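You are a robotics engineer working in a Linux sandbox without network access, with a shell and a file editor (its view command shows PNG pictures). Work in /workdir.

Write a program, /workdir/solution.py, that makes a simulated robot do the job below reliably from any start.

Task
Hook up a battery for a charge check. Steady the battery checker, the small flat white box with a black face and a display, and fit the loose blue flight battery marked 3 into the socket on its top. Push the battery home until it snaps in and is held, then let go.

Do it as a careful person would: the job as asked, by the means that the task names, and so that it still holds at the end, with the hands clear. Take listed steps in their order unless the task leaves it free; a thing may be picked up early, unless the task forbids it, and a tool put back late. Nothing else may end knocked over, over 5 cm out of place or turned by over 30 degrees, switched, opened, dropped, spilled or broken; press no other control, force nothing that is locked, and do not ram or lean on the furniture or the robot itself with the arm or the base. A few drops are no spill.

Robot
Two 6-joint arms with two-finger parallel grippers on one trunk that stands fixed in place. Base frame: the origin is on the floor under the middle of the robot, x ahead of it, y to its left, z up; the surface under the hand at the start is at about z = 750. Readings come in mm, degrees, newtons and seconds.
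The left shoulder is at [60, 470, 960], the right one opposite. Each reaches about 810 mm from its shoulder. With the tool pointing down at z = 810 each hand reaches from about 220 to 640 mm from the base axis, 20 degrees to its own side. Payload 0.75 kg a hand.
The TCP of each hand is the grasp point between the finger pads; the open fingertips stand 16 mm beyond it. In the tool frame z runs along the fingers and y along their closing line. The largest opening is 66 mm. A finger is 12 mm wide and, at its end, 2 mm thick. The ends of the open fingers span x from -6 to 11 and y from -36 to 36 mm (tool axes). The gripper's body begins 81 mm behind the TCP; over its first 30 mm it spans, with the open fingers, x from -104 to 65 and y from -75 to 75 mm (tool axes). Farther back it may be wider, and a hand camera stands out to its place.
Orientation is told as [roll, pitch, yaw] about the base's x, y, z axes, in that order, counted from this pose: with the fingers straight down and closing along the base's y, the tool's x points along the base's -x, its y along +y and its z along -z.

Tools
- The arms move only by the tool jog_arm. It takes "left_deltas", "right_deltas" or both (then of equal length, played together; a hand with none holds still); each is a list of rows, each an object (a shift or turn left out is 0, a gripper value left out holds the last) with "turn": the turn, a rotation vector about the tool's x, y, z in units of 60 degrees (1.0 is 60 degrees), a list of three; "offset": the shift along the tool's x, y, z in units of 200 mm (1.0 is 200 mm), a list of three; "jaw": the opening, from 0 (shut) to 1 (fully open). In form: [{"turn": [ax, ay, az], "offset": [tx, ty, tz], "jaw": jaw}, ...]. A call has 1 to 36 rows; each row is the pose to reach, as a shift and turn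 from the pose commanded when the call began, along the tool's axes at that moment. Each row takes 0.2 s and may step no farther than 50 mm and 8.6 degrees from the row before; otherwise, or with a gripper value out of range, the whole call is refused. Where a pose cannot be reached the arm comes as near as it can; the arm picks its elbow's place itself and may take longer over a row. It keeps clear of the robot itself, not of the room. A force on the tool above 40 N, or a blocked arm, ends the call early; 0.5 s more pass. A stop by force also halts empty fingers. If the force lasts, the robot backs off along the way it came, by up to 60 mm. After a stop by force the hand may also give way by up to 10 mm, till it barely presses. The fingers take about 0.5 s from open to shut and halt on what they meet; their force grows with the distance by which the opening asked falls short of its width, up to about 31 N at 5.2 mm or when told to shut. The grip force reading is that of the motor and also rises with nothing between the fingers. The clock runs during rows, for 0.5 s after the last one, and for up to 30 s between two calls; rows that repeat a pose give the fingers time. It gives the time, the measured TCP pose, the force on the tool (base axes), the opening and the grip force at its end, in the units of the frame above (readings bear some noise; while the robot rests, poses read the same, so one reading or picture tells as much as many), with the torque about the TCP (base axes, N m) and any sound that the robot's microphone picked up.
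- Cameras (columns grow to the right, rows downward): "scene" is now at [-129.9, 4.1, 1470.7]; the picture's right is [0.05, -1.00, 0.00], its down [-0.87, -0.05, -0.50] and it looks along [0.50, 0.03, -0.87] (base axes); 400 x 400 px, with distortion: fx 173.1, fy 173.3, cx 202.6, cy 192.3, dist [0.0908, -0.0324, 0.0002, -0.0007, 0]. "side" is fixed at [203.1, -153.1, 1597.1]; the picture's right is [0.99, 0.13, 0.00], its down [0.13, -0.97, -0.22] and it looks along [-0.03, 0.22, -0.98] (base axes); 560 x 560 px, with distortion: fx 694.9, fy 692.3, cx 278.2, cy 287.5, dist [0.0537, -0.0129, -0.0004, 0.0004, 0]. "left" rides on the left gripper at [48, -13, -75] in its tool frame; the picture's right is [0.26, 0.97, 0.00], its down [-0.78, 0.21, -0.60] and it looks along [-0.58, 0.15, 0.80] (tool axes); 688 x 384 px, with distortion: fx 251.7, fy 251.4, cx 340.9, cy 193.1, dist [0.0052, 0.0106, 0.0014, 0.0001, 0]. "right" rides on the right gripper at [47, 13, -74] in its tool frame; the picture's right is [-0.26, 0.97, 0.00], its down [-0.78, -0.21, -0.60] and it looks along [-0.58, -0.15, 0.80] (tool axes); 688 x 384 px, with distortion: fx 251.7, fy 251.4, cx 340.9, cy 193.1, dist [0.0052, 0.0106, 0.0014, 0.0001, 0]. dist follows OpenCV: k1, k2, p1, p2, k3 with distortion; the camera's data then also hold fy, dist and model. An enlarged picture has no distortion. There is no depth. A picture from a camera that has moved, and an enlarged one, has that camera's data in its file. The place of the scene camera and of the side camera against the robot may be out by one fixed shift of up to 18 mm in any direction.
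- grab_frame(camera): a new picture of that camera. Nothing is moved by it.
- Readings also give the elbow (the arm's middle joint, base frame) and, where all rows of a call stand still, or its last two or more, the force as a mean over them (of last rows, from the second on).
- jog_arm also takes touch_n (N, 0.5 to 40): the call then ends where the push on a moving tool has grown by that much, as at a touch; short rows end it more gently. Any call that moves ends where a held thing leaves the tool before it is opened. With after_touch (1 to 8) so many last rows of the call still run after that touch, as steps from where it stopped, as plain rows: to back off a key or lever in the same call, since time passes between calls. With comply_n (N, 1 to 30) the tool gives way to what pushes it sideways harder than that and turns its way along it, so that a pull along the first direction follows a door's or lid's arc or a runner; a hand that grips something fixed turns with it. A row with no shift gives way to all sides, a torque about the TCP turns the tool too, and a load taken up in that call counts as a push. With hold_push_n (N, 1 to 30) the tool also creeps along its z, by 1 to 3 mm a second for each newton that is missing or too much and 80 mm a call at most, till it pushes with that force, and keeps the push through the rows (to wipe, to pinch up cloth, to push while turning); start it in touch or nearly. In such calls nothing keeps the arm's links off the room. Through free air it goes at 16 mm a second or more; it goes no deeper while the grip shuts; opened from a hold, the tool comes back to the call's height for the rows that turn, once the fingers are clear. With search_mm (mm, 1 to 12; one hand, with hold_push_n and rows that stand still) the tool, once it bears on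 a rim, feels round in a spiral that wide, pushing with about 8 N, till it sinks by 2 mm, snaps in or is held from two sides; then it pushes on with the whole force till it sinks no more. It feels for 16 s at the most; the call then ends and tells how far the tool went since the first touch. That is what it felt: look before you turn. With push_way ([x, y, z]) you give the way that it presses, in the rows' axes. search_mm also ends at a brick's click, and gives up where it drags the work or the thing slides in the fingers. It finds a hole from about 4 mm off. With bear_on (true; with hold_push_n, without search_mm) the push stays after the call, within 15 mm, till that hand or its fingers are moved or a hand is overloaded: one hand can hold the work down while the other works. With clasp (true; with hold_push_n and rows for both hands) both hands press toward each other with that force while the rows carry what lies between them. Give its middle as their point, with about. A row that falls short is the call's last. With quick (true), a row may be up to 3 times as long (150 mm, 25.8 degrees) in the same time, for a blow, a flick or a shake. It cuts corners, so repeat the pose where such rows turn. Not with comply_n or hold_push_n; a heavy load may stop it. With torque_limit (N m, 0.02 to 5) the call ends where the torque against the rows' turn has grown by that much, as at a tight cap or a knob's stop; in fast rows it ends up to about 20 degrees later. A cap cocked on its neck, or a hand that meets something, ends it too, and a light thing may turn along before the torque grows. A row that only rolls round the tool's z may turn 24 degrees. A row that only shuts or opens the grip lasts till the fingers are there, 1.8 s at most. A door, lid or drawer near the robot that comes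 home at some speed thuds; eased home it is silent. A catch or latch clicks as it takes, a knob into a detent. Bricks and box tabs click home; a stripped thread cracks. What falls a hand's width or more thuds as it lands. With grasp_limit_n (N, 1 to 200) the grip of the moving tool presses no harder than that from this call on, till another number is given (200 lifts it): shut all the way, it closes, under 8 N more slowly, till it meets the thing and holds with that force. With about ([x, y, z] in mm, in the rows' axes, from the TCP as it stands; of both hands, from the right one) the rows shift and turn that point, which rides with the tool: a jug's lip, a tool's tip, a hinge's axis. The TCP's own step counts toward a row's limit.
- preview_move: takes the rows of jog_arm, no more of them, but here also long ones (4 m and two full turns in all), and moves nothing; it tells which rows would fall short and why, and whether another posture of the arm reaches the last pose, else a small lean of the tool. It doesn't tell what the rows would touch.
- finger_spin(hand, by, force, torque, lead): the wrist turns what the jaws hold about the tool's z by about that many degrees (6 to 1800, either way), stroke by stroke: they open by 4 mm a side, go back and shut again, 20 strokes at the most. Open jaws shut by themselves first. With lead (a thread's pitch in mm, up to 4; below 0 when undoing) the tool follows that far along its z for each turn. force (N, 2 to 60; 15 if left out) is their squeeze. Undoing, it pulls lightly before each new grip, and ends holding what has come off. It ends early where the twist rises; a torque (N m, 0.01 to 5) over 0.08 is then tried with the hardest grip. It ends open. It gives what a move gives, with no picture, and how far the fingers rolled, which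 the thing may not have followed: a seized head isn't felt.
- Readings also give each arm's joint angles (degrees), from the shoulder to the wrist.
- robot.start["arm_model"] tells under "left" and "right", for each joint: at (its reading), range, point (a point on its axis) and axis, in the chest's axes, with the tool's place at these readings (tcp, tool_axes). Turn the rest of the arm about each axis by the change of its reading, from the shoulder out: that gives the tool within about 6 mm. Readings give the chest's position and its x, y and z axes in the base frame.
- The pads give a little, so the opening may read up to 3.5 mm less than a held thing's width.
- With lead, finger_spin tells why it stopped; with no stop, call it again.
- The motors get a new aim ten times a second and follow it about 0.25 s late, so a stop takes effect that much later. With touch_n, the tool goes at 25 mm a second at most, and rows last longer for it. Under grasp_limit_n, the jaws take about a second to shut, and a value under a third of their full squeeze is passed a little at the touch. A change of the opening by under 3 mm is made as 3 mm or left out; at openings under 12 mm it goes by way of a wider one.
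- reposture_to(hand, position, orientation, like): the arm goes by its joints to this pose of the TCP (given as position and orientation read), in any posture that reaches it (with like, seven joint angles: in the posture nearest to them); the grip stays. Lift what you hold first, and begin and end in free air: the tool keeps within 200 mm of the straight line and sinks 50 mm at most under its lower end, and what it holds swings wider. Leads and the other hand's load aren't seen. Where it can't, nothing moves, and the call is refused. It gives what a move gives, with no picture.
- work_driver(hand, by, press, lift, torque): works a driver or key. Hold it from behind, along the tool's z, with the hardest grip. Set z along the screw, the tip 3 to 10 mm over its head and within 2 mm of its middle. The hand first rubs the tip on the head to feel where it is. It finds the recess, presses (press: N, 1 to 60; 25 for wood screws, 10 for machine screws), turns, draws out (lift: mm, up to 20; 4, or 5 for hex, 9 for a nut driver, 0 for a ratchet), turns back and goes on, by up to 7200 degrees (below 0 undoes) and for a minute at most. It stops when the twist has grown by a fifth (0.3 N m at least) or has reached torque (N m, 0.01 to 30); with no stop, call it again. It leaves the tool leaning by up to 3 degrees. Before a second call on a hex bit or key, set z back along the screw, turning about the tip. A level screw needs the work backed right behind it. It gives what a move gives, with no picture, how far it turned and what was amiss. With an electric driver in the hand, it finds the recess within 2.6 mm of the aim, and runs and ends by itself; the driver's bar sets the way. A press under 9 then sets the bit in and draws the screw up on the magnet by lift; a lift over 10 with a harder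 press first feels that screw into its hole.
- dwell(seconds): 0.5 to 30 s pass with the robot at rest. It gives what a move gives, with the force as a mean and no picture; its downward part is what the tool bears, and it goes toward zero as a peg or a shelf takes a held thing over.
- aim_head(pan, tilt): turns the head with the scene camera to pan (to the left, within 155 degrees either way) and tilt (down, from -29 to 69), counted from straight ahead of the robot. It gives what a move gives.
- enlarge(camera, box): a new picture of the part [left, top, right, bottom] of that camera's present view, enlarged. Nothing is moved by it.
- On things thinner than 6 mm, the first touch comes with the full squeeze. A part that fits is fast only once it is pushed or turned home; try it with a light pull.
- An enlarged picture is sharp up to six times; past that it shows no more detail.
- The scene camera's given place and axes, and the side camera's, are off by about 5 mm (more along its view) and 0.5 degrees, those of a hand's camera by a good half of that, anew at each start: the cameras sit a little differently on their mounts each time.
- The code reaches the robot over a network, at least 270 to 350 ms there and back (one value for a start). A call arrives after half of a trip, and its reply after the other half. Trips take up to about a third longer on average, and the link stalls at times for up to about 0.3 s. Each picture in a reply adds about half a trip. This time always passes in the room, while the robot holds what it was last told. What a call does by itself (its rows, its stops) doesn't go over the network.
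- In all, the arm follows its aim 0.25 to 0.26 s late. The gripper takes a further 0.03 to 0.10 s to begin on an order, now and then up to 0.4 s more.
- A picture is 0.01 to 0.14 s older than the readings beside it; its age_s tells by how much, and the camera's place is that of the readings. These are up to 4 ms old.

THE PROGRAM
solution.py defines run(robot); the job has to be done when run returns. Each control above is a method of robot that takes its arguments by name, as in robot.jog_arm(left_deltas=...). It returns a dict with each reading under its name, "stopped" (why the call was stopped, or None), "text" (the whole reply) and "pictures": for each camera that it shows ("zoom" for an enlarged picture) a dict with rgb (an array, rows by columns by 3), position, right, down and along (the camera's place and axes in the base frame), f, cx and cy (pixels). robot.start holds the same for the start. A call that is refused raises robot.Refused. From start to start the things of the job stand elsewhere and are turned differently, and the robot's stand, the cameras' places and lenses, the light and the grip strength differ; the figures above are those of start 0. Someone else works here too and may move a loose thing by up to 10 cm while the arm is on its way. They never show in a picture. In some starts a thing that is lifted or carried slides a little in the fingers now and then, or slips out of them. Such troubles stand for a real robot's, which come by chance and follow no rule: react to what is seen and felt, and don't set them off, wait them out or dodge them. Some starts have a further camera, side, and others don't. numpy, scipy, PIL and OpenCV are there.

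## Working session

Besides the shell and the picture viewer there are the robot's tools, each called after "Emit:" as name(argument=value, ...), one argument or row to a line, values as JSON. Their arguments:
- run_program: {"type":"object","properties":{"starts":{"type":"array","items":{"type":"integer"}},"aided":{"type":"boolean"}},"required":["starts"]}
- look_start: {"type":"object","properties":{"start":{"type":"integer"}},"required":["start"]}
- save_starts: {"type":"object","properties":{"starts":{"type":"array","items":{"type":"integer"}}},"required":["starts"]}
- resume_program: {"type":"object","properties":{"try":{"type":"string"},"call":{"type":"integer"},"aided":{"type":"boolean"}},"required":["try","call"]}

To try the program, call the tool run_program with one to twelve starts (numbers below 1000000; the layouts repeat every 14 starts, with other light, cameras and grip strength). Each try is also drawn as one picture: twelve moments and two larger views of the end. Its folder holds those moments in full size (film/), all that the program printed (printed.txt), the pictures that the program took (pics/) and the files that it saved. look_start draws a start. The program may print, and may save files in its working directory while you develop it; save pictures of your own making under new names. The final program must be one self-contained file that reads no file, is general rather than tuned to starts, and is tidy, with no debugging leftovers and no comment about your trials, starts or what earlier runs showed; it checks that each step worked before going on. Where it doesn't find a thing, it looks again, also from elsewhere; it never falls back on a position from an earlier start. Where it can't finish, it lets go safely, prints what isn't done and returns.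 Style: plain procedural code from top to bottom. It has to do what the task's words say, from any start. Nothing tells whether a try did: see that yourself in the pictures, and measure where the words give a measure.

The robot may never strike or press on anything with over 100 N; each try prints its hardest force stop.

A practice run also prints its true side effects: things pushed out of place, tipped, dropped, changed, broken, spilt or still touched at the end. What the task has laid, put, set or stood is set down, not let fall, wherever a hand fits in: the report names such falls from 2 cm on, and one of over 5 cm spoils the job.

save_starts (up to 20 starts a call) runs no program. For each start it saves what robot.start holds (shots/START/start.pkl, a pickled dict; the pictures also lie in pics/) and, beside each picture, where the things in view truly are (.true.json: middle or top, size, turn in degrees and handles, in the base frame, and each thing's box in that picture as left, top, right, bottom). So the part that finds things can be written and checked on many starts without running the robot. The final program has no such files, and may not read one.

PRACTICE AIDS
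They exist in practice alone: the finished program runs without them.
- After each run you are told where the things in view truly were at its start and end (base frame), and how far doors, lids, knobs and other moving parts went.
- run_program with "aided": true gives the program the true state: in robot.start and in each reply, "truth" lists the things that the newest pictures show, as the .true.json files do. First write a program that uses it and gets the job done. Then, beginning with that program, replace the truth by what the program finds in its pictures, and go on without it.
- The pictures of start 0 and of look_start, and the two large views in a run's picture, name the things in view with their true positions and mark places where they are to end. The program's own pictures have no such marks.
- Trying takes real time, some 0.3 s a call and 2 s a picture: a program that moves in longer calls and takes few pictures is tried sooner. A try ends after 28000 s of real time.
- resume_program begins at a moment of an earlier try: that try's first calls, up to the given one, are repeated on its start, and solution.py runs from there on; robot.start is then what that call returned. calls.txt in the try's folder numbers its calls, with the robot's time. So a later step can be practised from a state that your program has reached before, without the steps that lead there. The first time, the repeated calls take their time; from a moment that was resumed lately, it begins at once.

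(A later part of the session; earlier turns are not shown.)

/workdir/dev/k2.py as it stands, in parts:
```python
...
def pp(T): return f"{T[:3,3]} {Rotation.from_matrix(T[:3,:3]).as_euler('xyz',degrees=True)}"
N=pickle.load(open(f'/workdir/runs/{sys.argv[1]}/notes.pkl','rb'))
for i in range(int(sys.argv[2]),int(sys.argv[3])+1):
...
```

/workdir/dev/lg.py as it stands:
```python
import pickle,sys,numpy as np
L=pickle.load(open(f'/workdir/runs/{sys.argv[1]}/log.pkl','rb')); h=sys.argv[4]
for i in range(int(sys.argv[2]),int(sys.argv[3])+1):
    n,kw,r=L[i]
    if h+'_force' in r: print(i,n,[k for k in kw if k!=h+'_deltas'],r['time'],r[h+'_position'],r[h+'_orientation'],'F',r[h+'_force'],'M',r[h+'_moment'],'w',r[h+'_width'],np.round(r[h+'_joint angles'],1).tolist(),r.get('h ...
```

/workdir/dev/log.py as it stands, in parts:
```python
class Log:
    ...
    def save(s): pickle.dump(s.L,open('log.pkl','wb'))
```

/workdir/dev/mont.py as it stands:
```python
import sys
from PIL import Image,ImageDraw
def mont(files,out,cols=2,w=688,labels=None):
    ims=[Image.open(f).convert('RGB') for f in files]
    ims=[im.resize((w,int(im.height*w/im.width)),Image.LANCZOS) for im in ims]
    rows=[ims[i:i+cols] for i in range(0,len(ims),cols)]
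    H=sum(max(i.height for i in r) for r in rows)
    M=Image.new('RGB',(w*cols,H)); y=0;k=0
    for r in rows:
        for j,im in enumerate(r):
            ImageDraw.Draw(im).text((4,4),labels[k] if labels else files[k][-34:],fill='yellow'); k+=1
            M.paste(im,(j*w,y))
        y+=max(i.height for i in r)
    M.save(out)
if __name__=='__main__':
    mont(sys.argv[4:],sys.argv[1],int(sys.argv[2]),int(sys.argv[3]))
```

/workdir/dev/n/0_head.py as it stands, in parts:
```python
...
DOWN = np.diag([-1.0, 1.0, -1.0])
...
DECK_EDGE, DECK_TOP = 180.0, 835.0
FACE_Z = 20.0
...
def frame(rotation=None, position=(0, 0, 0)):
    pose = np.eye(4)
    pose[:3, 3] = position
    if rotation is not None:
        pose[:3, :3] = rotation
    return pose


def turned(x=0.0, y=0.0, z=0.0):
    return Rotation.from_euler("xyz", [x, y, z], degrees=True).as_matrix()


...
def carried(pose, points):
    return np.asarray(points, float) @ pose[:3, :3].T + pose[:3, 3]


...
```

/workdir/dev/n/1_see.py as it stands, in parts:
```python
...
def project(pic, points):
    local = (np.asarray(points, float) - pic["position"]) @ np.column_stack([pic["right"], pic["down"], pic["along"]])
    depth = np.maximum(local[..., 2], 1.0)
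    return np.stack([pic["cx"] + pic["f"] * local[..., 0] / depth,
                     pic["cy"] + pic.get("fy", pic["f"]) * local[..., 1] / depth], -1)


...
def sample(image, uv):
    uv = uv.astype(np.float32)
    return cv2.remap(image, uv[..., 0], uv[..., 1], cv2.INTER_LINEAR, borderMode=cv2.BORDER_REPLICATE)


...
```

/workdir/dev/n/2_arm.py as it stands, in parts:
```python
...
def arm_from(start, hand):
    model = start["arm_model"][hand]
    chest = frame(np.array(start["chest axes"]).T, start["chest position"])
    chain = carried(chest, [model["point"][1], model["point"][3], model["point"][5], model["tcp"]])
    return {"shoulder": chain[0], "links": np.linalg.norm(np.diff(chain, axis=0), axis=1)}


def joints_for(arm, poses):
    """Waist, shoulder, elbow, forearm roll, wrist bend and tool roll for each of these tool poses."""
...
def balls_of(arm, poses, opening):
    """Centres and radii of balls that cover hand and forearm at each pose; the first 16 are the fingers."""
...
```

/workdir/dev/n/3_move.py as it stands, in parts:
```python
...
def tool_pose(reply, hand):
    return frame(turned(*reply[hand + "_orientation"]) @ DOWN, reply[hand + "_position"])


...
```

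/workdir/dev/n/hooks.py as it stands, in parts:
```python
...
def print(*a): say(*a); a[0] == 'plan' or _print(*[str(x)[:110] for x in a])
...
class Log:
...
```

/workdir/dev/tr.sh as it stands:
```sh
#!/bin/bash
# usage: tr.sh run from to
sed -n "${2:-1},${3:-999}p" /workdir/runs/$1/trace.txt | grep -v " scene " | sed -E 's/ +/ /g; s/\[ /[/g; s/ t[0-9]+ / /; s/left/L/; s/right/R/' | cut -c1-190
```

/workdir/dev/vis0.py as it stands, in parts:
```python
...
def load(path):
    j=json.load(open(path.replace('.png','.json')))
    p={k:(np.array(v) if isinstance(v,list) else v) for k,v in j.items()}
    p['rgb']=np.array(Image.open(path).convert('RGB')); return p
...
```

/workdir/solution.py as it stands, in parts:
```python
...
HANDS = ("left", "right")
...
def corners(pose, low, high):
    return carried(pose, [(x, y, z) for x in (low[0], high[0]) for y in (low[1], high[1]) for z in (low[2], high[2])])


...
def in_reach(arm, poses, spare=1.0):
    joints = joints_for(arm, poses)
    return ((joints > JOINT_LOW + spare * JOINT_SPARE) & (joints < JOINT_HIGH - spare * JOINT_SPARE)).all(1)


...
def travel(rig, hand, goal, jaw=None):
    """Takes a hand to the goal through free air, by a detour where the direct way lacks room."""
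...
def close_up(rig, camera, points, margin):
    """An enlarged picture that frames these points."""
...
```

```bash
cd /workdir; dev/tr.sh 017_start0 | grep -v "^[0-9]* c[0-9]* . B" | head -90
```

```text
-- carry_on c0
plan L (-90, 0) 29 23 True [-49.5 22.8 30. ] [138.5 -38.3 40. ]
-- grasp c5 L (-90, 0)
-- raise_to_carry c16
-- steady c20 R
9 c22 R C0.71 [253.4 -117.4 736.2] [-0.1 1.5 117. ] tip [-25.5 9.8 100. ]
10 c24 R C0.91 [251.2 -118.8 734.5] [0.4 2. 117.3] tip [-34.8 19.6 48.9]
11 c27 R C0.93 [250.8 -118.2 733.9] [0.3 1.9 117.5] tip [-33. 18.4 34.5]
12 c29 R C0.93 [250.9 -117.7 734.2] [0.4 1.9 117.5] tip [-33. 18.4 34.3]
Setback: the fingertips have missed the checker's face
-- draw_back c29
-- raise_to_carry c31
-- carry_on c36
plan L (-90, 0) 29 23 True [-49.5 22.8 30. ] [138.5 -38.3 40. ]
-- steady c40 R
17 c42 R C0.82 [252.5 -116.5 734.5] [0.1 1.4 117.3] tip [-36.4 22.2 76.6]
18 c45 R C0.91 [251.1 -117.8 734.3] [0.3 2. 117.5] tip [-36.4 26.7 39.7]
19 c48 R C0.92 [251.1 -117.1 734. ] [0.3 1.9 117.7] tip [-33. 20.1 34.5]
20 c50 R C0.91 [250.8 -116.6 733.8] [0.3 1.8 117.7] tip [-33.3 20.1 34.8]
Setback: the fingertips have missed the checker's face
-- draw_back c50
-- raise_to_carry c52
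-- carry_on c55
plan L (-90, 0) 29 23 True [-49.5 22.8 30. ] [138.5 -38.3 40. ]
-- steady c59 R
25 c61 R C0.81 [252.2 -116.2 734.4] [0.1 1.3 117.3] tip [-34.9 22.2 77.3]
26 c64 R C0.90 [251.2 -117.4 734.1] [0.4 2. 117.6] tip [-34.7 23. 43.7]
27 c67 R C0.92 [251.1 -116.7 733.9] [0.3 1.9 117.7] tip [-34.1 19.2 34.6]
28 c69 R C0.93 [251.1 -116.4 733.8] [0.4 1.9 117.7] tip [-33.9 19.1 34.7]
Setback: the fingertips have missed the checker's face
-- draw_back c69
-- raise_to_carry c71
-- carry_on c74
plan L (-90, 0) 29 23 True [-49.5 22.8 30. ] [138.5 -38.3 40. ]
-- steady c78 R
33 c80 R C0.82 [252.9 -115.4 735.2] [-0. 1.6 117.4] tip [-35.6 21.2 76.8]
34 c83 R C0.88 [251.5 -116.9 734.7] [0.3 2. 117.7] tip [-33.6 24.9 43.8]
35 c86 R C0.93 [251.2 -116.5 734.1] [0.3 1.9 117.8] tip [-33.7 18.8 34.4]
36 c88 R C0.92 [251.2 -116.6 734. ] [0.3 1.8 117.7] tip [-33.8 18.8 34.5]
Setback: the fingertips have missed the checker's face
-- draw_back c88
-- raise_to_carry c90
-- carry_on c95
plan L (-90, 0) 29 23 True [-49.5 22.8 30. ] [138.5 -38.3 40. ]
-- steady c99 R
41 c101 R C0.81 [252.6 -115.6 734.1] [0. 1.1 117.3] tip [-35.6 23.3 77.9]
42 c104 R C0.89 [251.3 -116.9 734.3] [0.3 1.9 117.7] tip [-35.6 21.5 44.7]
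43 c107 R C0.92 [251.4 -116.4 733.8] [0.3 1.9 117.8] tip [-33.8 19.5 34.8]
44 c109 R C0.93 [251.5 -116. 733.7] [0.3 1.9 117.9] tip [-33.8 19.4 34.8]
Setback: the fingertips have missed the checker's face
-- draw_back c109
-- raise_to_carry c111
-- carry_on c115
plan L (-90, 0) 29 23 True [-49.5 22.8 30. ] [138.5 -38.3 40. ]
-- steady c119 R
49 c121 R C0.79 [252.8 -114.7 734.2] [0.1 1.2 117.6] tip [-35.7 23.3 77.6]
50 c124 R C0.91 [251.8 -116.3 734.4] [0.4 2. 117.8] tip [-34.3 21.1 45.5]
51 c127 R C0.93 [251.7 -115.6 734. ] [0.4 1.9 117.9] tip [-33.7 19.2 34.6]
52 c129 R C0.92 [251.8 -115.3 733.9] [0.4 1.9 118. ] tip [-33.6 19.2 34.6]
Setback: the fingertips have missed the checker's face
-- draw_back c129
-- raise_to_carry c131
-- carry_on c136
plan L (-90, 0) 21 22 True [-48.5 22.6 31.7] [146.4 -33.4 35.4]
-- steady c140 R
57 c142 R C0.79 [255.3 -114.6 736.1] [-0.5 1.2 117.6] tip [-35.3 22.3 75.2]
58 c145 R C0.89 [254. -116.7 735.9] [-0.1 2.1 117.7] tip [-33.9 23. 43.5]
59 c148 R C0.92 [253.6 -116.4 735.2] [0. 2. 117.9] tip [-32.6 17.9 34.1]
60 c150 R C0.97 [253.6 -116.2 735.3] [0. 2. 117.9] tip [-32.5 17.4 34.1]
Setback: the fingertips have missed the checker's face
-- draw_back c150
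-- raise_to_carry c152
-- carry_on c156
plan R (-90, -12) 9 32 False [12.2 -34.2 30.2] [180. -54. 135.]
-- set_down c162
-- carry_on c171
plan R (-90, -12) 9 32 True [12.2 -34.2 30.2] [180. -54. 135.]
-- grasp c179 R (-90, -12)
-- raise_to_carry c198
-- steady c202 L
83 c204 L C0.72 [263.3 -179.2 752.2] [0.5 0. 119.7] tip [-1.5 -24.5 66.6]
84 c206 L C1.00 [262.9 -180.1 750.5] [0.7 -0.5 119.3] tip [1.8 -23.6 50.2]
85 c209 L C0.86 [263.1 -180.2 750.2] [0.5 -0.6 119.2] tip [0.8 -23.1 29. ]
86 c211 L C0.97 [263.4 -180.2 750.3] [0.7 -0.7 119.1] tip [-4. -22.3 26. ]
-- bring_over c211
87 c214 R C0.45 B0.91 C [272. -171.3 745.4] 116.8 rel [-8.6 39.3 21.1] [6.8 1.5 1.8] tip [-4.6 35.9 28.9] F [-7.4 8.5 5.1]
88 c215 R C0.46 B0.90 C [271.9 -171.1 745.3] 116.9 rel [-8.1 39. 21.3] [6.4 1.7 1.8] tip [-4.6 36. 28.8] F [-7.4 8.5 5. ]
Setback: the R camera has lost sight of the socket or the battery
-- draw_back c215
-- raise_to_carry c217
```

```bash
cd /workdir; cat > dev/k3.py <<'E'
import pickle,sys,numpy as np,glob
src=''.join(open(f).read() for f in sorted(glob.glob('/workdir/dev/n/[0-4]*.py'))); exec(src)
np.set_printoptions(precision=1,suppress=True,linewidth=200)
L=pickle.load(open('/workdir/runs/017_start0/log.pkl','rb')); arm=arm_from(L[0][2],'right')
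P=frame(turned(40.6,37.2,-23.3)@DOWN,(255.7,-168.4,776.3))
c,r=balls_of(arm,P,0); c=c[0]
x,y,z=c.T
deck=np.hypot(np.maximum(x-DECK_EDGE,0),np.maximum(z-DECK_TOP,0))-r
for i in range(16,len(r)): print(i,c[i],r[i],round(deck[i]),round(z[i]-r[i]-750))
print(joints_for(arm,P), P[:3,:3])
E
python3 dev/k3.py; ls runs/017_start0 runs/017_start0/film | grep -v -E "note|state"
```

```text
16 [ 239.6 -278.4  796. ] 20.0 40 26
17 [ 255.5 -265.4  808.4] 20.0 56 38
18 [ 271.4 -252.4  820.9] 20.0 71 51
19 [ 287.3 -239.4  833.3] 20.0 87 63
20 [ 303.2 -226.4  845.8] 20.0 104 76
21 [ 319.  -213.4  858.2] 20.0 121 88
22 [ 223.6 -271.5  809.3] 20.0 24 39
23 [ 239.4 -258.5  821.7] 20.0 39 52
24 [ 255.3 -245.5  834.2] 20.0 55 64
25 [ 271.2 -232.5  846.6] 20.0 72 77
26 [ 287.1 -219.5  859.1] 20.0 90 89
27 [ 303.  -206.5  871.5] 20.0 108 102
28 [ 221.7 -221.8  852.3] 15.0 30 87
29 [ 237.6 -208.8  864.8] 15.0 50 100
30 [ 308.3 -276.1  821.7] 16.0 112 56
31 [ 337.2 -289.9  799.3] 31.0 126 18
32 [ 277.  -269.7  854.9] 30.0 69 75
33 [ 282.8 -297.   876.1] 32.0 79 94
34 [ 288.5 -324.   897.1] 38.0 87 109
35 [ 278.8 -330.2  945.8] 42.0 106 154
36 [ 269.2 -336.4  994.4] 44.0 139 200
37 [ 259.5 -342.5 1043.1] 44.0 179 249
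38 [ 249.9 -348.7 1091.8] 44.0 222 298
[[ 32.6  48.5 125.3 100.3  49.2 -24.2]] [[-0.7  0.7 -0.2]
 [ 0.3  0.5  0.8]
 [ 0.6  0.5 -0.6]]
runs/017_start0:
calls.txt
film
film.png
log.pkl
pics
printed.txt
solution.py
trace.txt

runs/017_start0/film:
00_0s.png
01_27s.png
02_52s.png
03_82s.png
04_108s.png
05_137s.png
06_173s.png
07_220s.png
08_272s.png
09_357s.png
10_443s.png
11_543s.png
```

```bash
cd /workdir; python3 dev/mont.py /tmp/m.jpg 2 900 runs/017_start0/note0{10,12,60,87}.jpg; python3 dev/lg.py 017_start0 21 33 right; python3 - <<'E'
from PIL import Image
im=Image.open('/workdir/runs/017_start0/film/02_52s.png'); print(im.size)
E
grep -n "" runs/017_start0/calls.txt | sed -n 22,32p | cut -c1-200
```

```text
21 jog_arm [] 40.7 [261.7, -156.3, 843.0] [43.0, 37.9, -19.6] F [3.7, 1.9, 5.9] M [0.26, 0.21, 0.29] w 0.0 [32.8, 18.3, 0.0, 134.8, 88.2, 50.6, -7.7] 
23 jog_arm [] 44.4 [255.4, -171.1, 791.5] [40.2, 36.9, -23.9] F [4.1, 2.4, 4.8] M [0.26, 0.16, 0.17] w 0.0 [32.4, 26.5, 0.0, 137.7, 98.1, 48.4, -20.9] 
25 jog_arm [] 46.5 [255.4, -170.1, 776.6] [40.8, 37.1, -23.5] F [-7.3, -5.5, 16.2] M [-0.27, -0.13, -0.02] w 0.0 [32.3, 30.2, 0.0, 137.0, 100.9, 49.4, -25.0] 
26 jog_arm [] 48.0 [255.7, -168.9, 776.3] [40.4, 37.4, -23.5] F [-5.3, -6.1, 16.9] M [0.7, 0.19, -0.07] w 0.0 [32.5, 30.2, 0.0, 136.5, 100.1, 49.3, -23.9] 
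28 jog_arm ['hold_push_n', 'push_way', 'bear_on'] 51.9 [255.7, -168.4, 776.3] [40.6, 37.2, -23.3] F [-1.1, -4.2, 18.6] M [0.23, 0.14, 0.09] w 0.0 [32.5, 30.2, 0.0, 136.5, 100.1, 49.3, -24.1] 
30 jog_arm ['left_deltas'] 53.6 [255.6, -168.1, 776.4] [40.5, 37.3, -23.4] F [-0.9, -3.6, 15.3] M [0.3, 0.07, 0.1] w 0.0 [32.6, 30.2, 0.0, 136.5, 100.1, 49.3, -23.9] 
31 reposture_to ['hand', 'position', 'orientation', 'like'] 54.7 [255.6, -168.0, 776.4] [40.5, 37.3, -23.4] F [-0.2, -2.7, 15.4] M [0.25, 0.08, 0.11] w 0.0 [32.6, 30.2, 0.0, 136.5, 100.1, 49.3, -23.9] 
32 jog_arm ['left_deltas'] 56.3 [255.6, -167.9, 776.4] [40.5, 37.3, -23.4] F [-0.1, -2.4, 14.5] M [0.21, 0.08, 0.08] w 0.0 [32.6, 30.3, 0.0, 136.4, 100.1, 49.3, -23.9] 
33 jog_arm ['left_deltas'] 57.7 [255.6, -167.8, 776.4] [40.5, 37.3, -23.3] F [-0.4, -1.5, 14.8] M [0.25, 0.03, 0.1] w 0.0 [32.6, 30.3, 0.0, 136.4, 100.1, 49.3, -23.9] 
(640, 400)
22:22 41.0 s enlarge
23:23 44.4 s jog_arm
24:24 44.7 s enlarge
25:25 46.5 s jog_arm
26:26 48.0 s jog_arm
27:27 48.3 s enlarge
28:28 51.9 s jog_arm
29:29 52.2 s enlarge
30:30 53.6 s jog_arm
31:31 54.7 s reposture_to
32:32 56.3 s jog_arm
```

View /tmp/m.jpg

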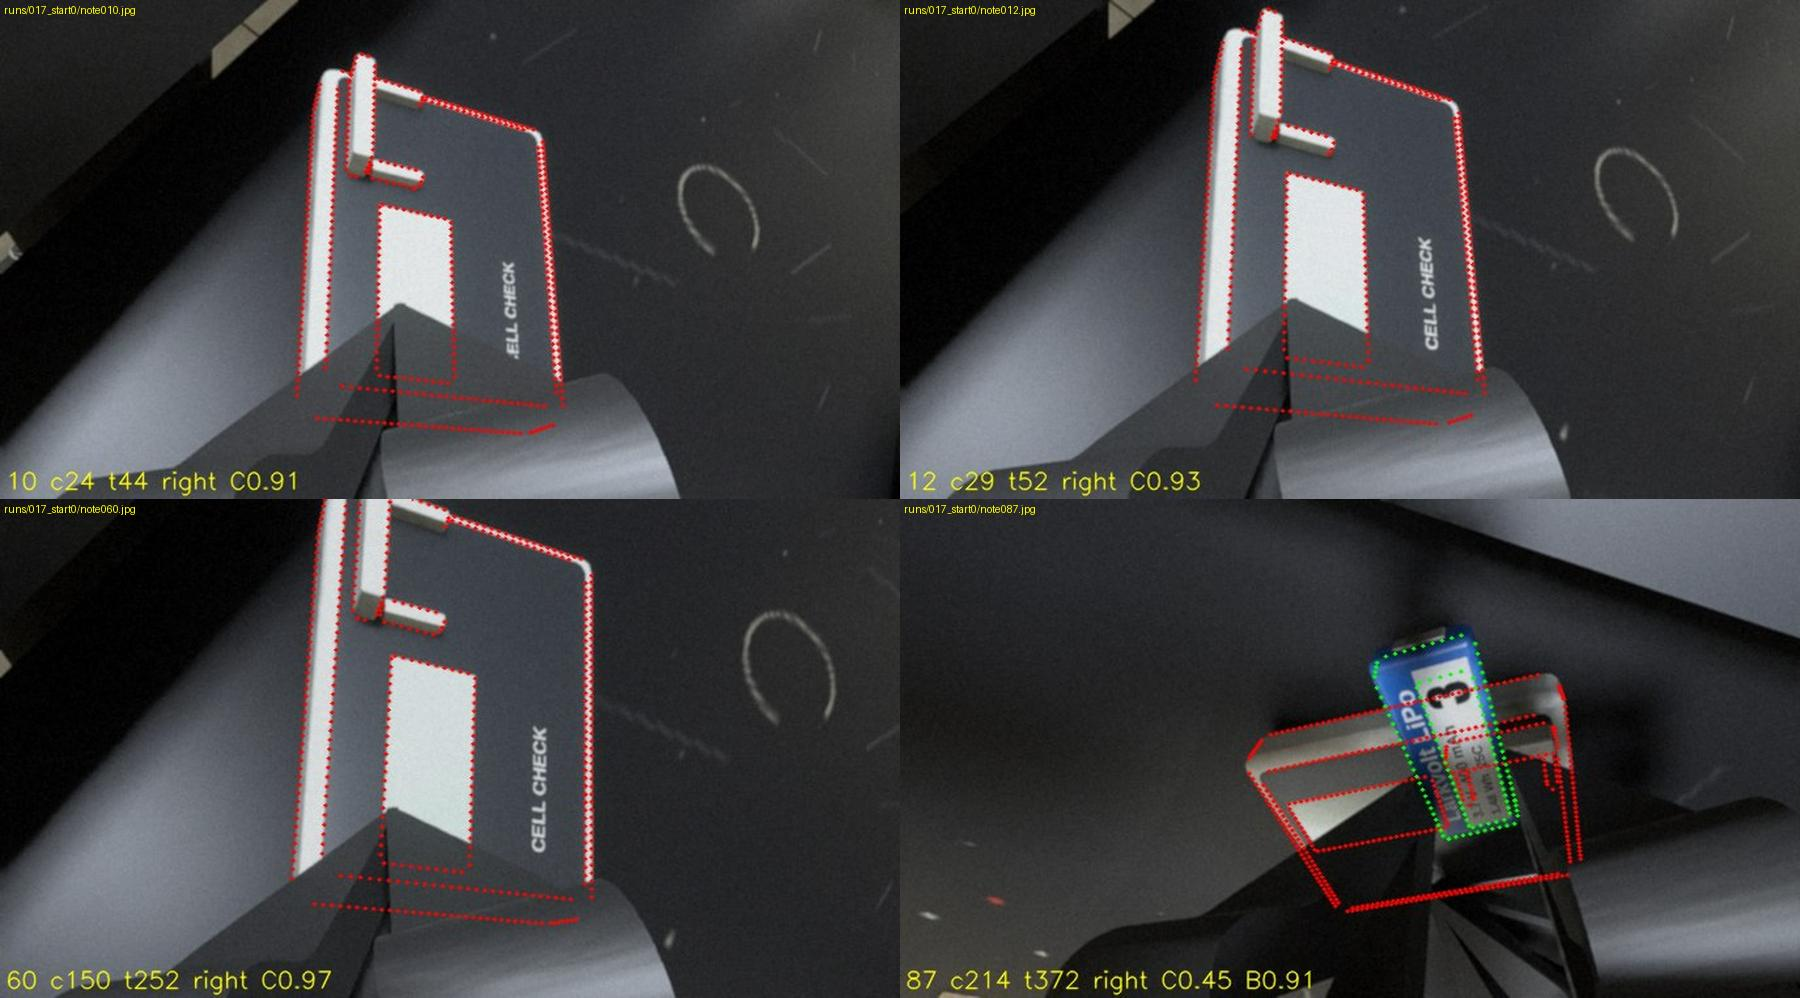

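View /workdir/runs/017_start0/film/02_52s.png

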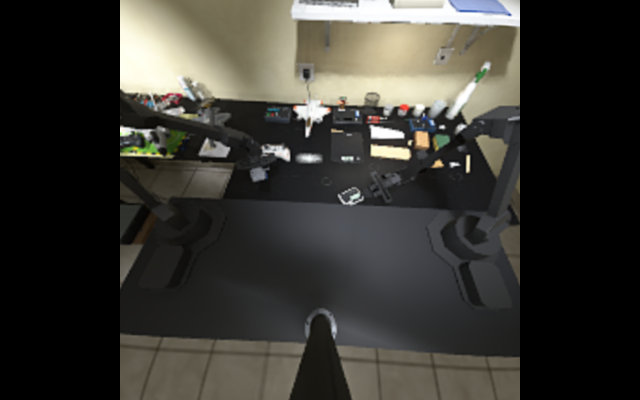

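```bash
cd /workdir; cat > dev/n/resume.py <<'E'
def resume(robot, run, call, start):
    st = pickle.load(open(f'/workdir/runs/{run}/log.pkl', 'rb'))
    n, arms, more = pickle.load(open(f'/workdir/runs/{run}/state{call}.pkl', 'rb'))
    blank = lambda p, s: dict(p, rgb=np.zeros(s + (3,), np.uint8))
    pics = st[0][2]['pictures']
    rig = {'robot': robot, 'reply': [r for _, _, r in st[:call + 1] if 'left_position' in r][-1], 'head': blank(pics['scene'], (400, 400))}
    for h in HANDS: rig[h] = dict(arms[h], lens=blank(pics[h], (384, 688)))
    rig.update({k: v for k, v in more.items() if k != 'args'}); rig.setdefault('fit', 'left')
    return rig, more['args']
E
cat > dev/n/x6.py <<'E'
def run(robot):
    robot = Log(robot)
    rig, args = resume(robot, '017_start0', 29, 0)
    pts = corners(frame(None, (255, -190, 800)), (-70, -110, -50), (70, 90, 50))
    close_up(rig, 'scene', pts, 2)
    robot.enlarge(camera='side', box=[230, 230, 400, 400])
    # look from the side with the left hand
    goal = frame(turned(z=-100) @ turned(y=0) @ DOWN, (370, 0, 830))
    for g in (frame(turned(z=-120) @ turned(y=-25) @ DOWN, (340, -60, 815)),):
        print(in_reach(rig['left'], g, 0), joints_for(rig['left'], g))
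        travel(rig, 'left', g)
        robot.grab_frame(camera='left')
E
cat dev/n/[0-4]*.py dev/n/hooks.py dev/n/resume.py dev/n/x6.py > solution.py; ls runs/017_start0/state* | head -8
```

```text
runs/017_start0/state0.pkl
runs/017_start0/state109.pkl
runs/017_start0/state111.pkl
runs/017_start0/state115.pkl
runs/017_start0/state119.pkl
runs/017_start0/state129.pkl
runs/017_start0/state131.pkl
runs/017_start0/state136.pkl
```

Emit:
resume_program(
  try="017_start0",
  call=29,
)

```text
start 0: the program ran to its end; ended at 58 s after 4 calls; force stops 0; side effects: checker is still touched; pack is still touched; picture: runs/018_start0/film.png
truly, at the start (base frame, mm): battery checker middle [250.0, -112.0, 764.0], turned 119.0 degrees; white remote elevator stick middle [515.0, 230.0, 803.0], turned to 0.0 degrees (shut 0.0, open 22.0); white remote right steering trim button middle [496.0, 229.0, 786.0], slid to -0.0 (shut 0.0, open 1.0); white remote left steering trim button middle [495.0, 243.0, 786.0], slid to -0.0 (shut 0.0, open 1.0); white remote flight mode switch middle [490.0, 275.0, 787.0], slid to 4.0 (shut 0.0, open 8.0); white remote nose-up trim button middle [503.0, 253.0, 786.0], slid to -0.0 (shut 0.0, open 1.0); white remote aileron gimbal middle [515.0, 230.0, 786.0], turned to 0.0 degrees (shut -22.0, open 22.0); white remote power button middle [508.0, 276.0, 786.0], slid to -0.0 (shut 0.0, open 1.0); white remote throttle stick middle [502.0, 319.0, 802.0], turned to -0.0 degrees (shut 0.0, open 32.0); number 3 flight battery middle [300.0, 100.0, 754.0], turned -90.0 degrees; remote control middle [488.0, 274.0, 768.0], turned -85.0 degrees; white remote rudder gimbal middle [508.0, 319.0, 786.0], turned to 0.0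 degrees (shut -22.0, open 22.0); bench scale tare button middle [474.0, -155.0, 769.0], slid to -0.0 (shut 0.0, open 2.0); bench scale middle [560.0, -100.0, 759.0], turned -90.0 degrees; starboard sport plane propeller middle [717.0, 178.0, 796.0], turned to -0.0 degrees (shut 0.0, open 360.0); balsa sheet middle [540.0, -330.0, 753.0], turned -96.0 degrees
truly, at the end (base frame, mm): battery checker middle [250.0, -111.0, 764.0], turned 119.0 degrees; number 3 flight battery middle [344.0, -57.0, 804.0], turned -31.0 degrees; bench scale tare button middle [474.0, -155.0, 769.0], slid to -0.0 (shut 0.0, open 2.0); bench scale middle [560.0, -100.0, 759.0], turned -90.0 degrees; white remote right steering trim button middle [496.0, 229.0, 786.0], slid to -0.0 (shut 0.0, open 1.0); balsa sheet middle [540.0, -330.0, 753.0], turned -96.0 degrees; white remote elevator stick middle [515.0, 230.0, 803.0], turned to 0.0 degrees (shut 0.0, open 22.0); white remote aileron gimbal middle [515.0, 230.0, 786.0], turned to 0.0 degrees (shut -22.0, open 22.0); white remote left steering trim button middle [495.0, 243.0, 786.0], slid to -0.0 (shut 0.0, open 1.0); remote control middle [488.0, 274.0, 768.0], turned -85.0 degrees; plywood doubler middle [475.0, -530.0, 751.0], turned -79.0 degrees; spare wing panel middle [695.0, -330.0, 754.0], turned -90.0 degrees
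truly, parts that move: white remote elevator stick turns from 0 (shut) to 22 (open) degrees: 0 at the start, 0 to 0 on the way, 0 at the end; white remote right steering trim button slides from 0 (shut) to 1 (open) mm: -0 at the start, -0 to -0 on the way, -0 at the end; white remote left steering trim button slides from 0 (shut) to 1 (open) mm: -0 at the start, -0 to -0 on the way, -0 at the end; white remote flight mode switch slides from 0 (shut) to 8 (open) mm: 4 at the start, 4 to 4 on the way, 4 at the end; white remote nose-up trim button slides from 0 (shut) to 1 (open) mm: -0 at the start, -0 to -0 on the way, -0 at the end; white remote aileron gimbal turns from -22 (shut) to 22 (open) degrees: 0 at the start, 0 to 0 on the way, 0 at the end; white remote power button slides from 0 (shut) to 1 (open) mm: -0 at the start, -0 to -0 on the way, -0 at the end; white remote throttle stick turns from 0 (shut) to 32 (open) degrees: -0 at the start, -0 to -0 on the way, -0 at the end
[ True] [[-54.8  25.8  44.8 -25.6  62.5  75.5]]
```

```bash
cd /workdir; ls runs/018_start0/pics/*.png; python3 dev/mont.py /tmp/m.jpg 2 800 $(ls runs/018_start0/pics/*zoom*.png | tail -2) $(ls runs/018_start0/pics/*left.png | tail -1)
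```

```text
runs/018_start0/pics/038_zoom.png
runs/018_start0/pics/039_zoom.png
runs/018_start0/pics/040_zoom.png
runs/018_start0/pics/043_left.png
```

View /tmp/m.jpg

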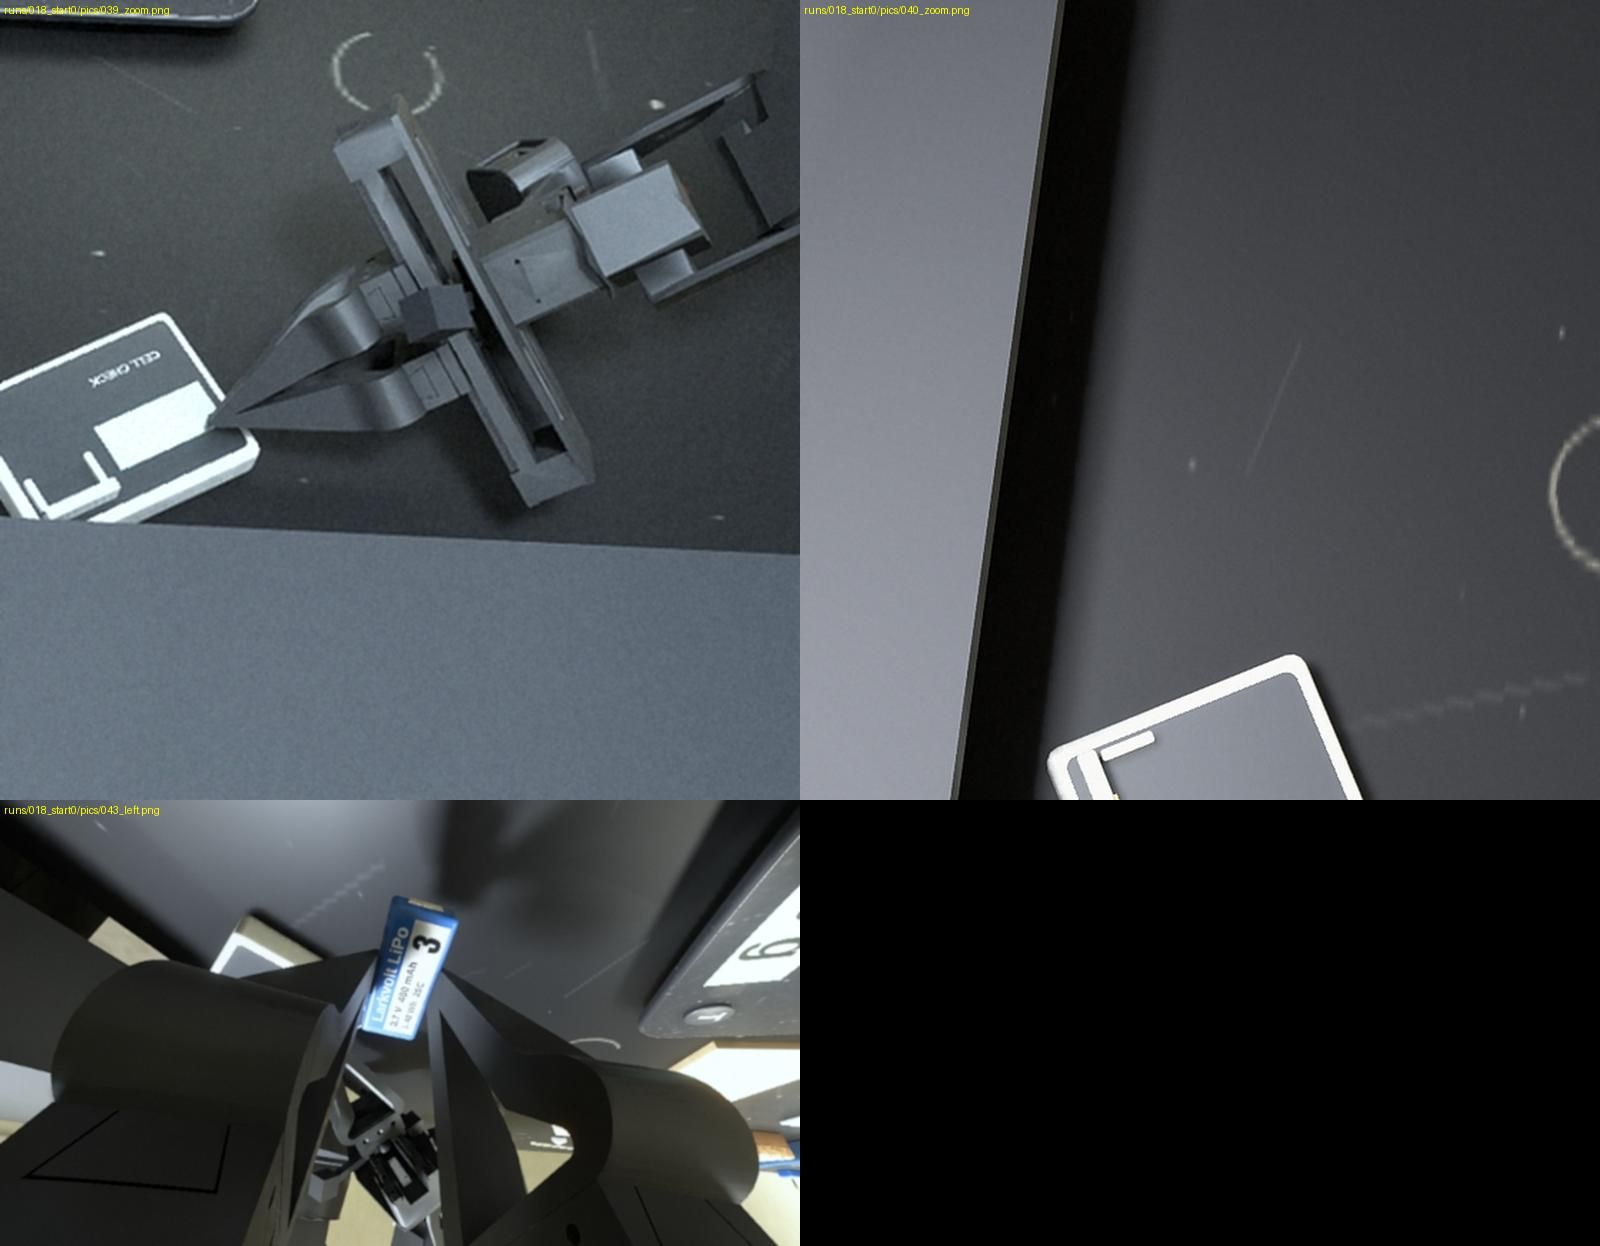

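```bash
cd /workdir; python3 - <<'E'
import pickle,glob
for run in sorted(glob.glob('runs/01[67]*')):
    L=pickle.load(open(run+'/log.pkl','rb'))
    print(run,[(i,n[:3],r.get('heard')) for i,(n,kw,r) in enumerate(L) if 'heard' in r['text']])
print([ (k) for k in L[6][2]], L[1][0], list(L[1][2]), L[1][2]['text'][:600])
E
dev/tr.sh 017_start0 | sed -n '/grasp c179/,/raise_to/p'
cat > dev/k4.py <<'E'
import pickle,sys,numpy as np,glob
src=''.join(open(f).read() for f in sorted(glob.glob('/workdir/dev/n/[0-4]*.py'))); exec(src)
from PIL import Image
T=[]
for run in sorted(glob.glob('/workdir/runs/01[67]*')):
    N=pickle.load(open(run+'/notes.pkl','rb'))
    for i,(pic,fits,text,reply) in enumerate(N):
        if 'C' in fits and fits['C'][1]>0.55:
            pic=dict(pic,rgb=cv2.imdecode(pic['rgb'],1))
            ys,xs=np.mgrid[18:0:-0.25,-39:5:0.25]
            uv=project(pic,carried(fits['C'][0],np.stack([xs,ys,np.full_like(xs,FACE_Z)],-1)))
            patch=sample(pic['rgb'],uv); g=patch[...,0].astype(np.float32)
            ground=cv2.morphologyEx(g,cv2.MORPH_CLOSE,np.ones((21,21)))
            a=np.mean(ground-g>0.25*ground+12)
            T.append((a,run[-8:],i,text.split()[3][0],patch))
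pickle.dump(T,open('/tmp/patches.pkl','wb'))
T.sort(key=lambda t:-t[0]); print(len(T))
sel=T[:96]
W=Image.new('RGB',(8*180,12*76))
for k,(a,r,i,c,p) in enumerate(sel):
    p=np.ascontiguousarray(p); cv2.putText(p,f'{a:.3f} {r[0]}{r[-1]} {i}{c}',(2,70),0,.4,(255,0,0),1)
    W.paste(Image.fromarray(p),(k%8*180,k//8*76))
W.save('/tmp/m.png')
E
python3 dev/k4.py
```

```text
runs/016_start0 []
runs/016_start1 [(77, 'jog', 'snap')]
runs/017_start0 [(310, 'jog', 'snap')]
runs/017_start2 [(87, 'jog', 'snap'), (147, 'jog', 'snap'), (182, 'jog', 'pop')]
runs/017_start3 [(136, 'jog', 'snap'), (139, 'jog', 'pop'), (184, 'jog', 'snap'), (187, 'jog', 'pop'), (221, 'jog', 'snap'), (260, 'jog', 'pop'), (271, 'jog', 'snap'), (274, 'jog', 'pop'), (308, 'jog', 'snap'), (309, 'jog', 'pop'), (327, 'jog', 'snap')]
runs/017_start4 [(57, 'jog', 'snap'), (60, 'jog', 'pop'), (105, 'jog', 'snap')]
['stopped', 'text', 'time', 'left_position', 'left_orientation', 'left_force', 'left_moment', 'left_width', 'left_grip_force', 'left_joint angles', 'left_elbow', 'right_position', 'right_orientation', 'right_force', 'right_moment', 'right_width', 'right_grip_force', 'right_joint angles', 'right_elbow', "right joints allow a turn about the tool's z of", 'chest position', 'chest axes', 'head pan, tilt', 'pictures'] enlarge ['stopped', 'text', '3.57 times; it has an f, cx and cy of its own', 'pictures'] 3.57 times; it has an f, cx and cy of its own
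-- grasp c179 R (-90, -12)
75 c182 R B0.93 [288.4 -14.7 744.5] [1.4 2.4 -2. ] tip [10.3 -11.1 48. ]
76 c185 R B0.89 [288.5 -15.5 745.1] [2.4 0.9 -2.3] tip [-2.9 -5.4 15.3]
77 c187 R B0.95 [288.7 -14.6 745.2] [2.4 0.8 -2.3] tip [-0.2 -3.2 25.9]
78 c189 R B0.95 [288.7 -15.2 744.7] [2.4 0.7 -2.3] tip [-0.3 -2.3 17.4]
79 c192 R B0.93 [288.6 -15.9 744.4] [2.3 0.7 -2.3] tip [-0.1 -3. 6.4]
80 c195 R B0.94 [288.8 -15.6 744.2] [2.2 1.1 -2.2] tip [0.4 -2.8 6.4]
81 c197 R B0.94 [288.8 -15.7 744.2] [2.2 1.4 -2.2] tip [0.4 -2.8 6.5]
-- raise_to_carry c198
292
```

View /tmp/m.png

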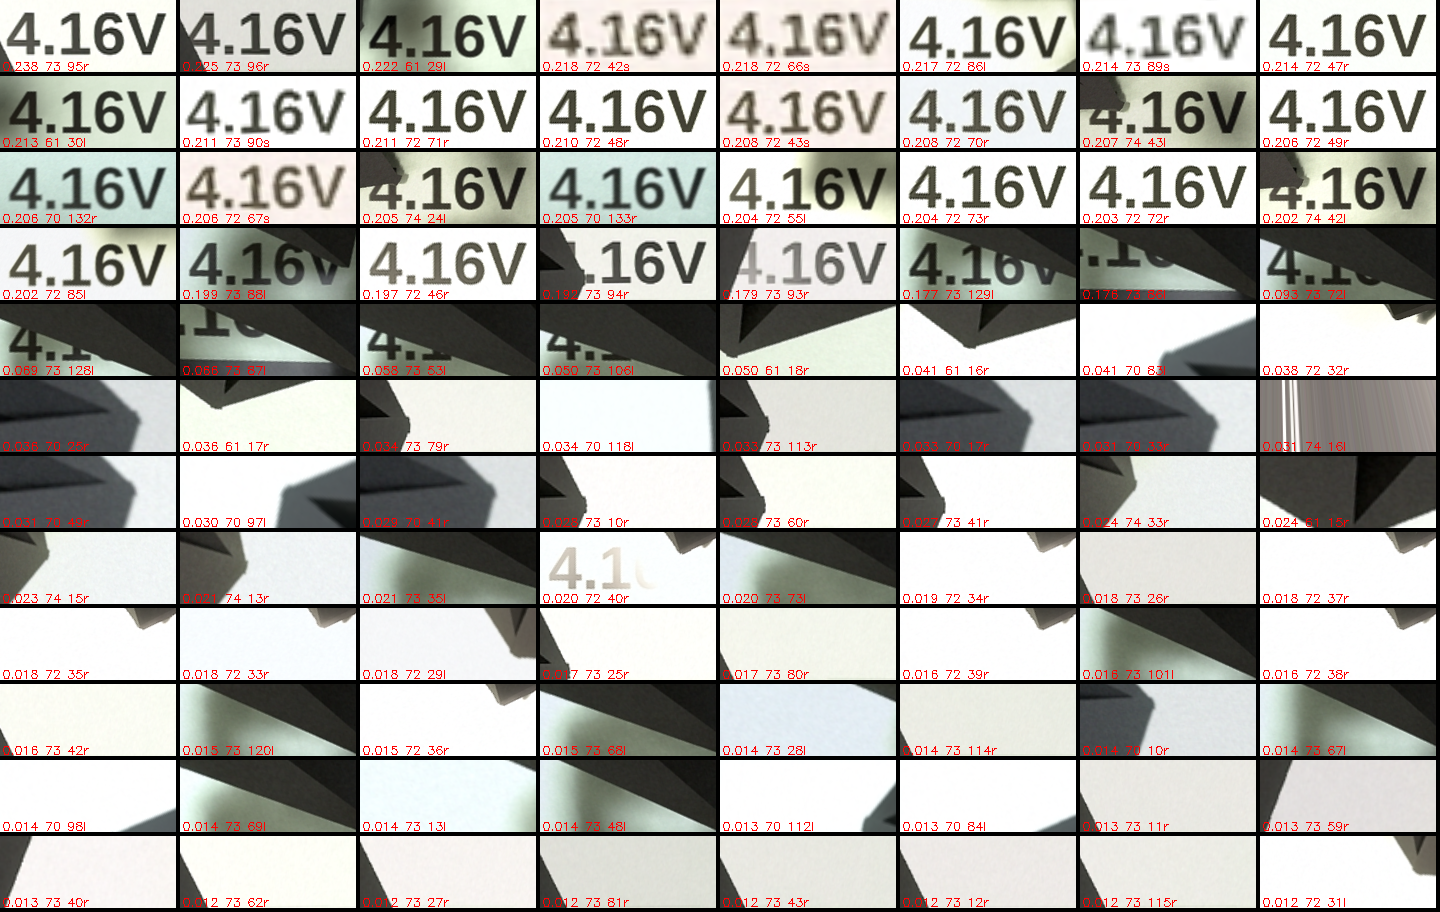

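```bash
cd /workdir; cat > dev/k5.py <<'E'
import pickle,sys,numpy as np,glob
src=''.join(open(f).read() for f in sorted(glob.glob('/workdir/dev/n/[0-4]*.py'))); exec(src)
from PIL import Image
def fingers2(tool,width):
    return [(tool, (-wide, y, near), (wide, y + thick, far))
            for wide, thick, near, far in ((12, 6, 8, 17), (13, 11, -4, 8), (15, 16, -16, -4), (18, 22, -28, -16), (21, 27, -40, -28), (26, 30, -60, -40))
            for y in (width / 2, -width / 2 - thick)]
out=[]
for run,i in (('017_start3',52),('017_start0',12),('017_start2',41),('017_start2',64),('017_start0',87),('017_start3',26)):
    pic,fits,text,reply=pickle.load(open(f'/workdir/runs/{run}/notes.pkl','rb'))[i]; h=text.split()[3]
    im=cv2.imdecode(pic['rgb'],1); im=(255*(im/255.)**0.55).astype(np.uint8)
    for F,col in ((fingers,(255,0,0)),(fingers2,(0,255,0))):
        m=np.zeros(im.shape[:2],np.uint8)
        for pl,lo,hi in F(tool_pose(reply,h),reply[h+'_width']):
            cv2.fillConvexPoly(m,cv2.convexHull(project(pic,corners(pl,lo,hi)).clip(-9000,9000).astype(np.int32)),1)
        cv2.drawContours(im,cv2.findContours(m,cv2.RETR_LIST,cv2.CHAIN_APPROX_NONE)[0],-1,col,1)
    out.append(im)
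Image.fromarray(np.vstack([np.hstack(out[k:k+2]) for k in (0,2,4)])).save('/tmp/m.jpg',quality=90)
E
python3 dev/k5.py
```

```text
(no output)
```

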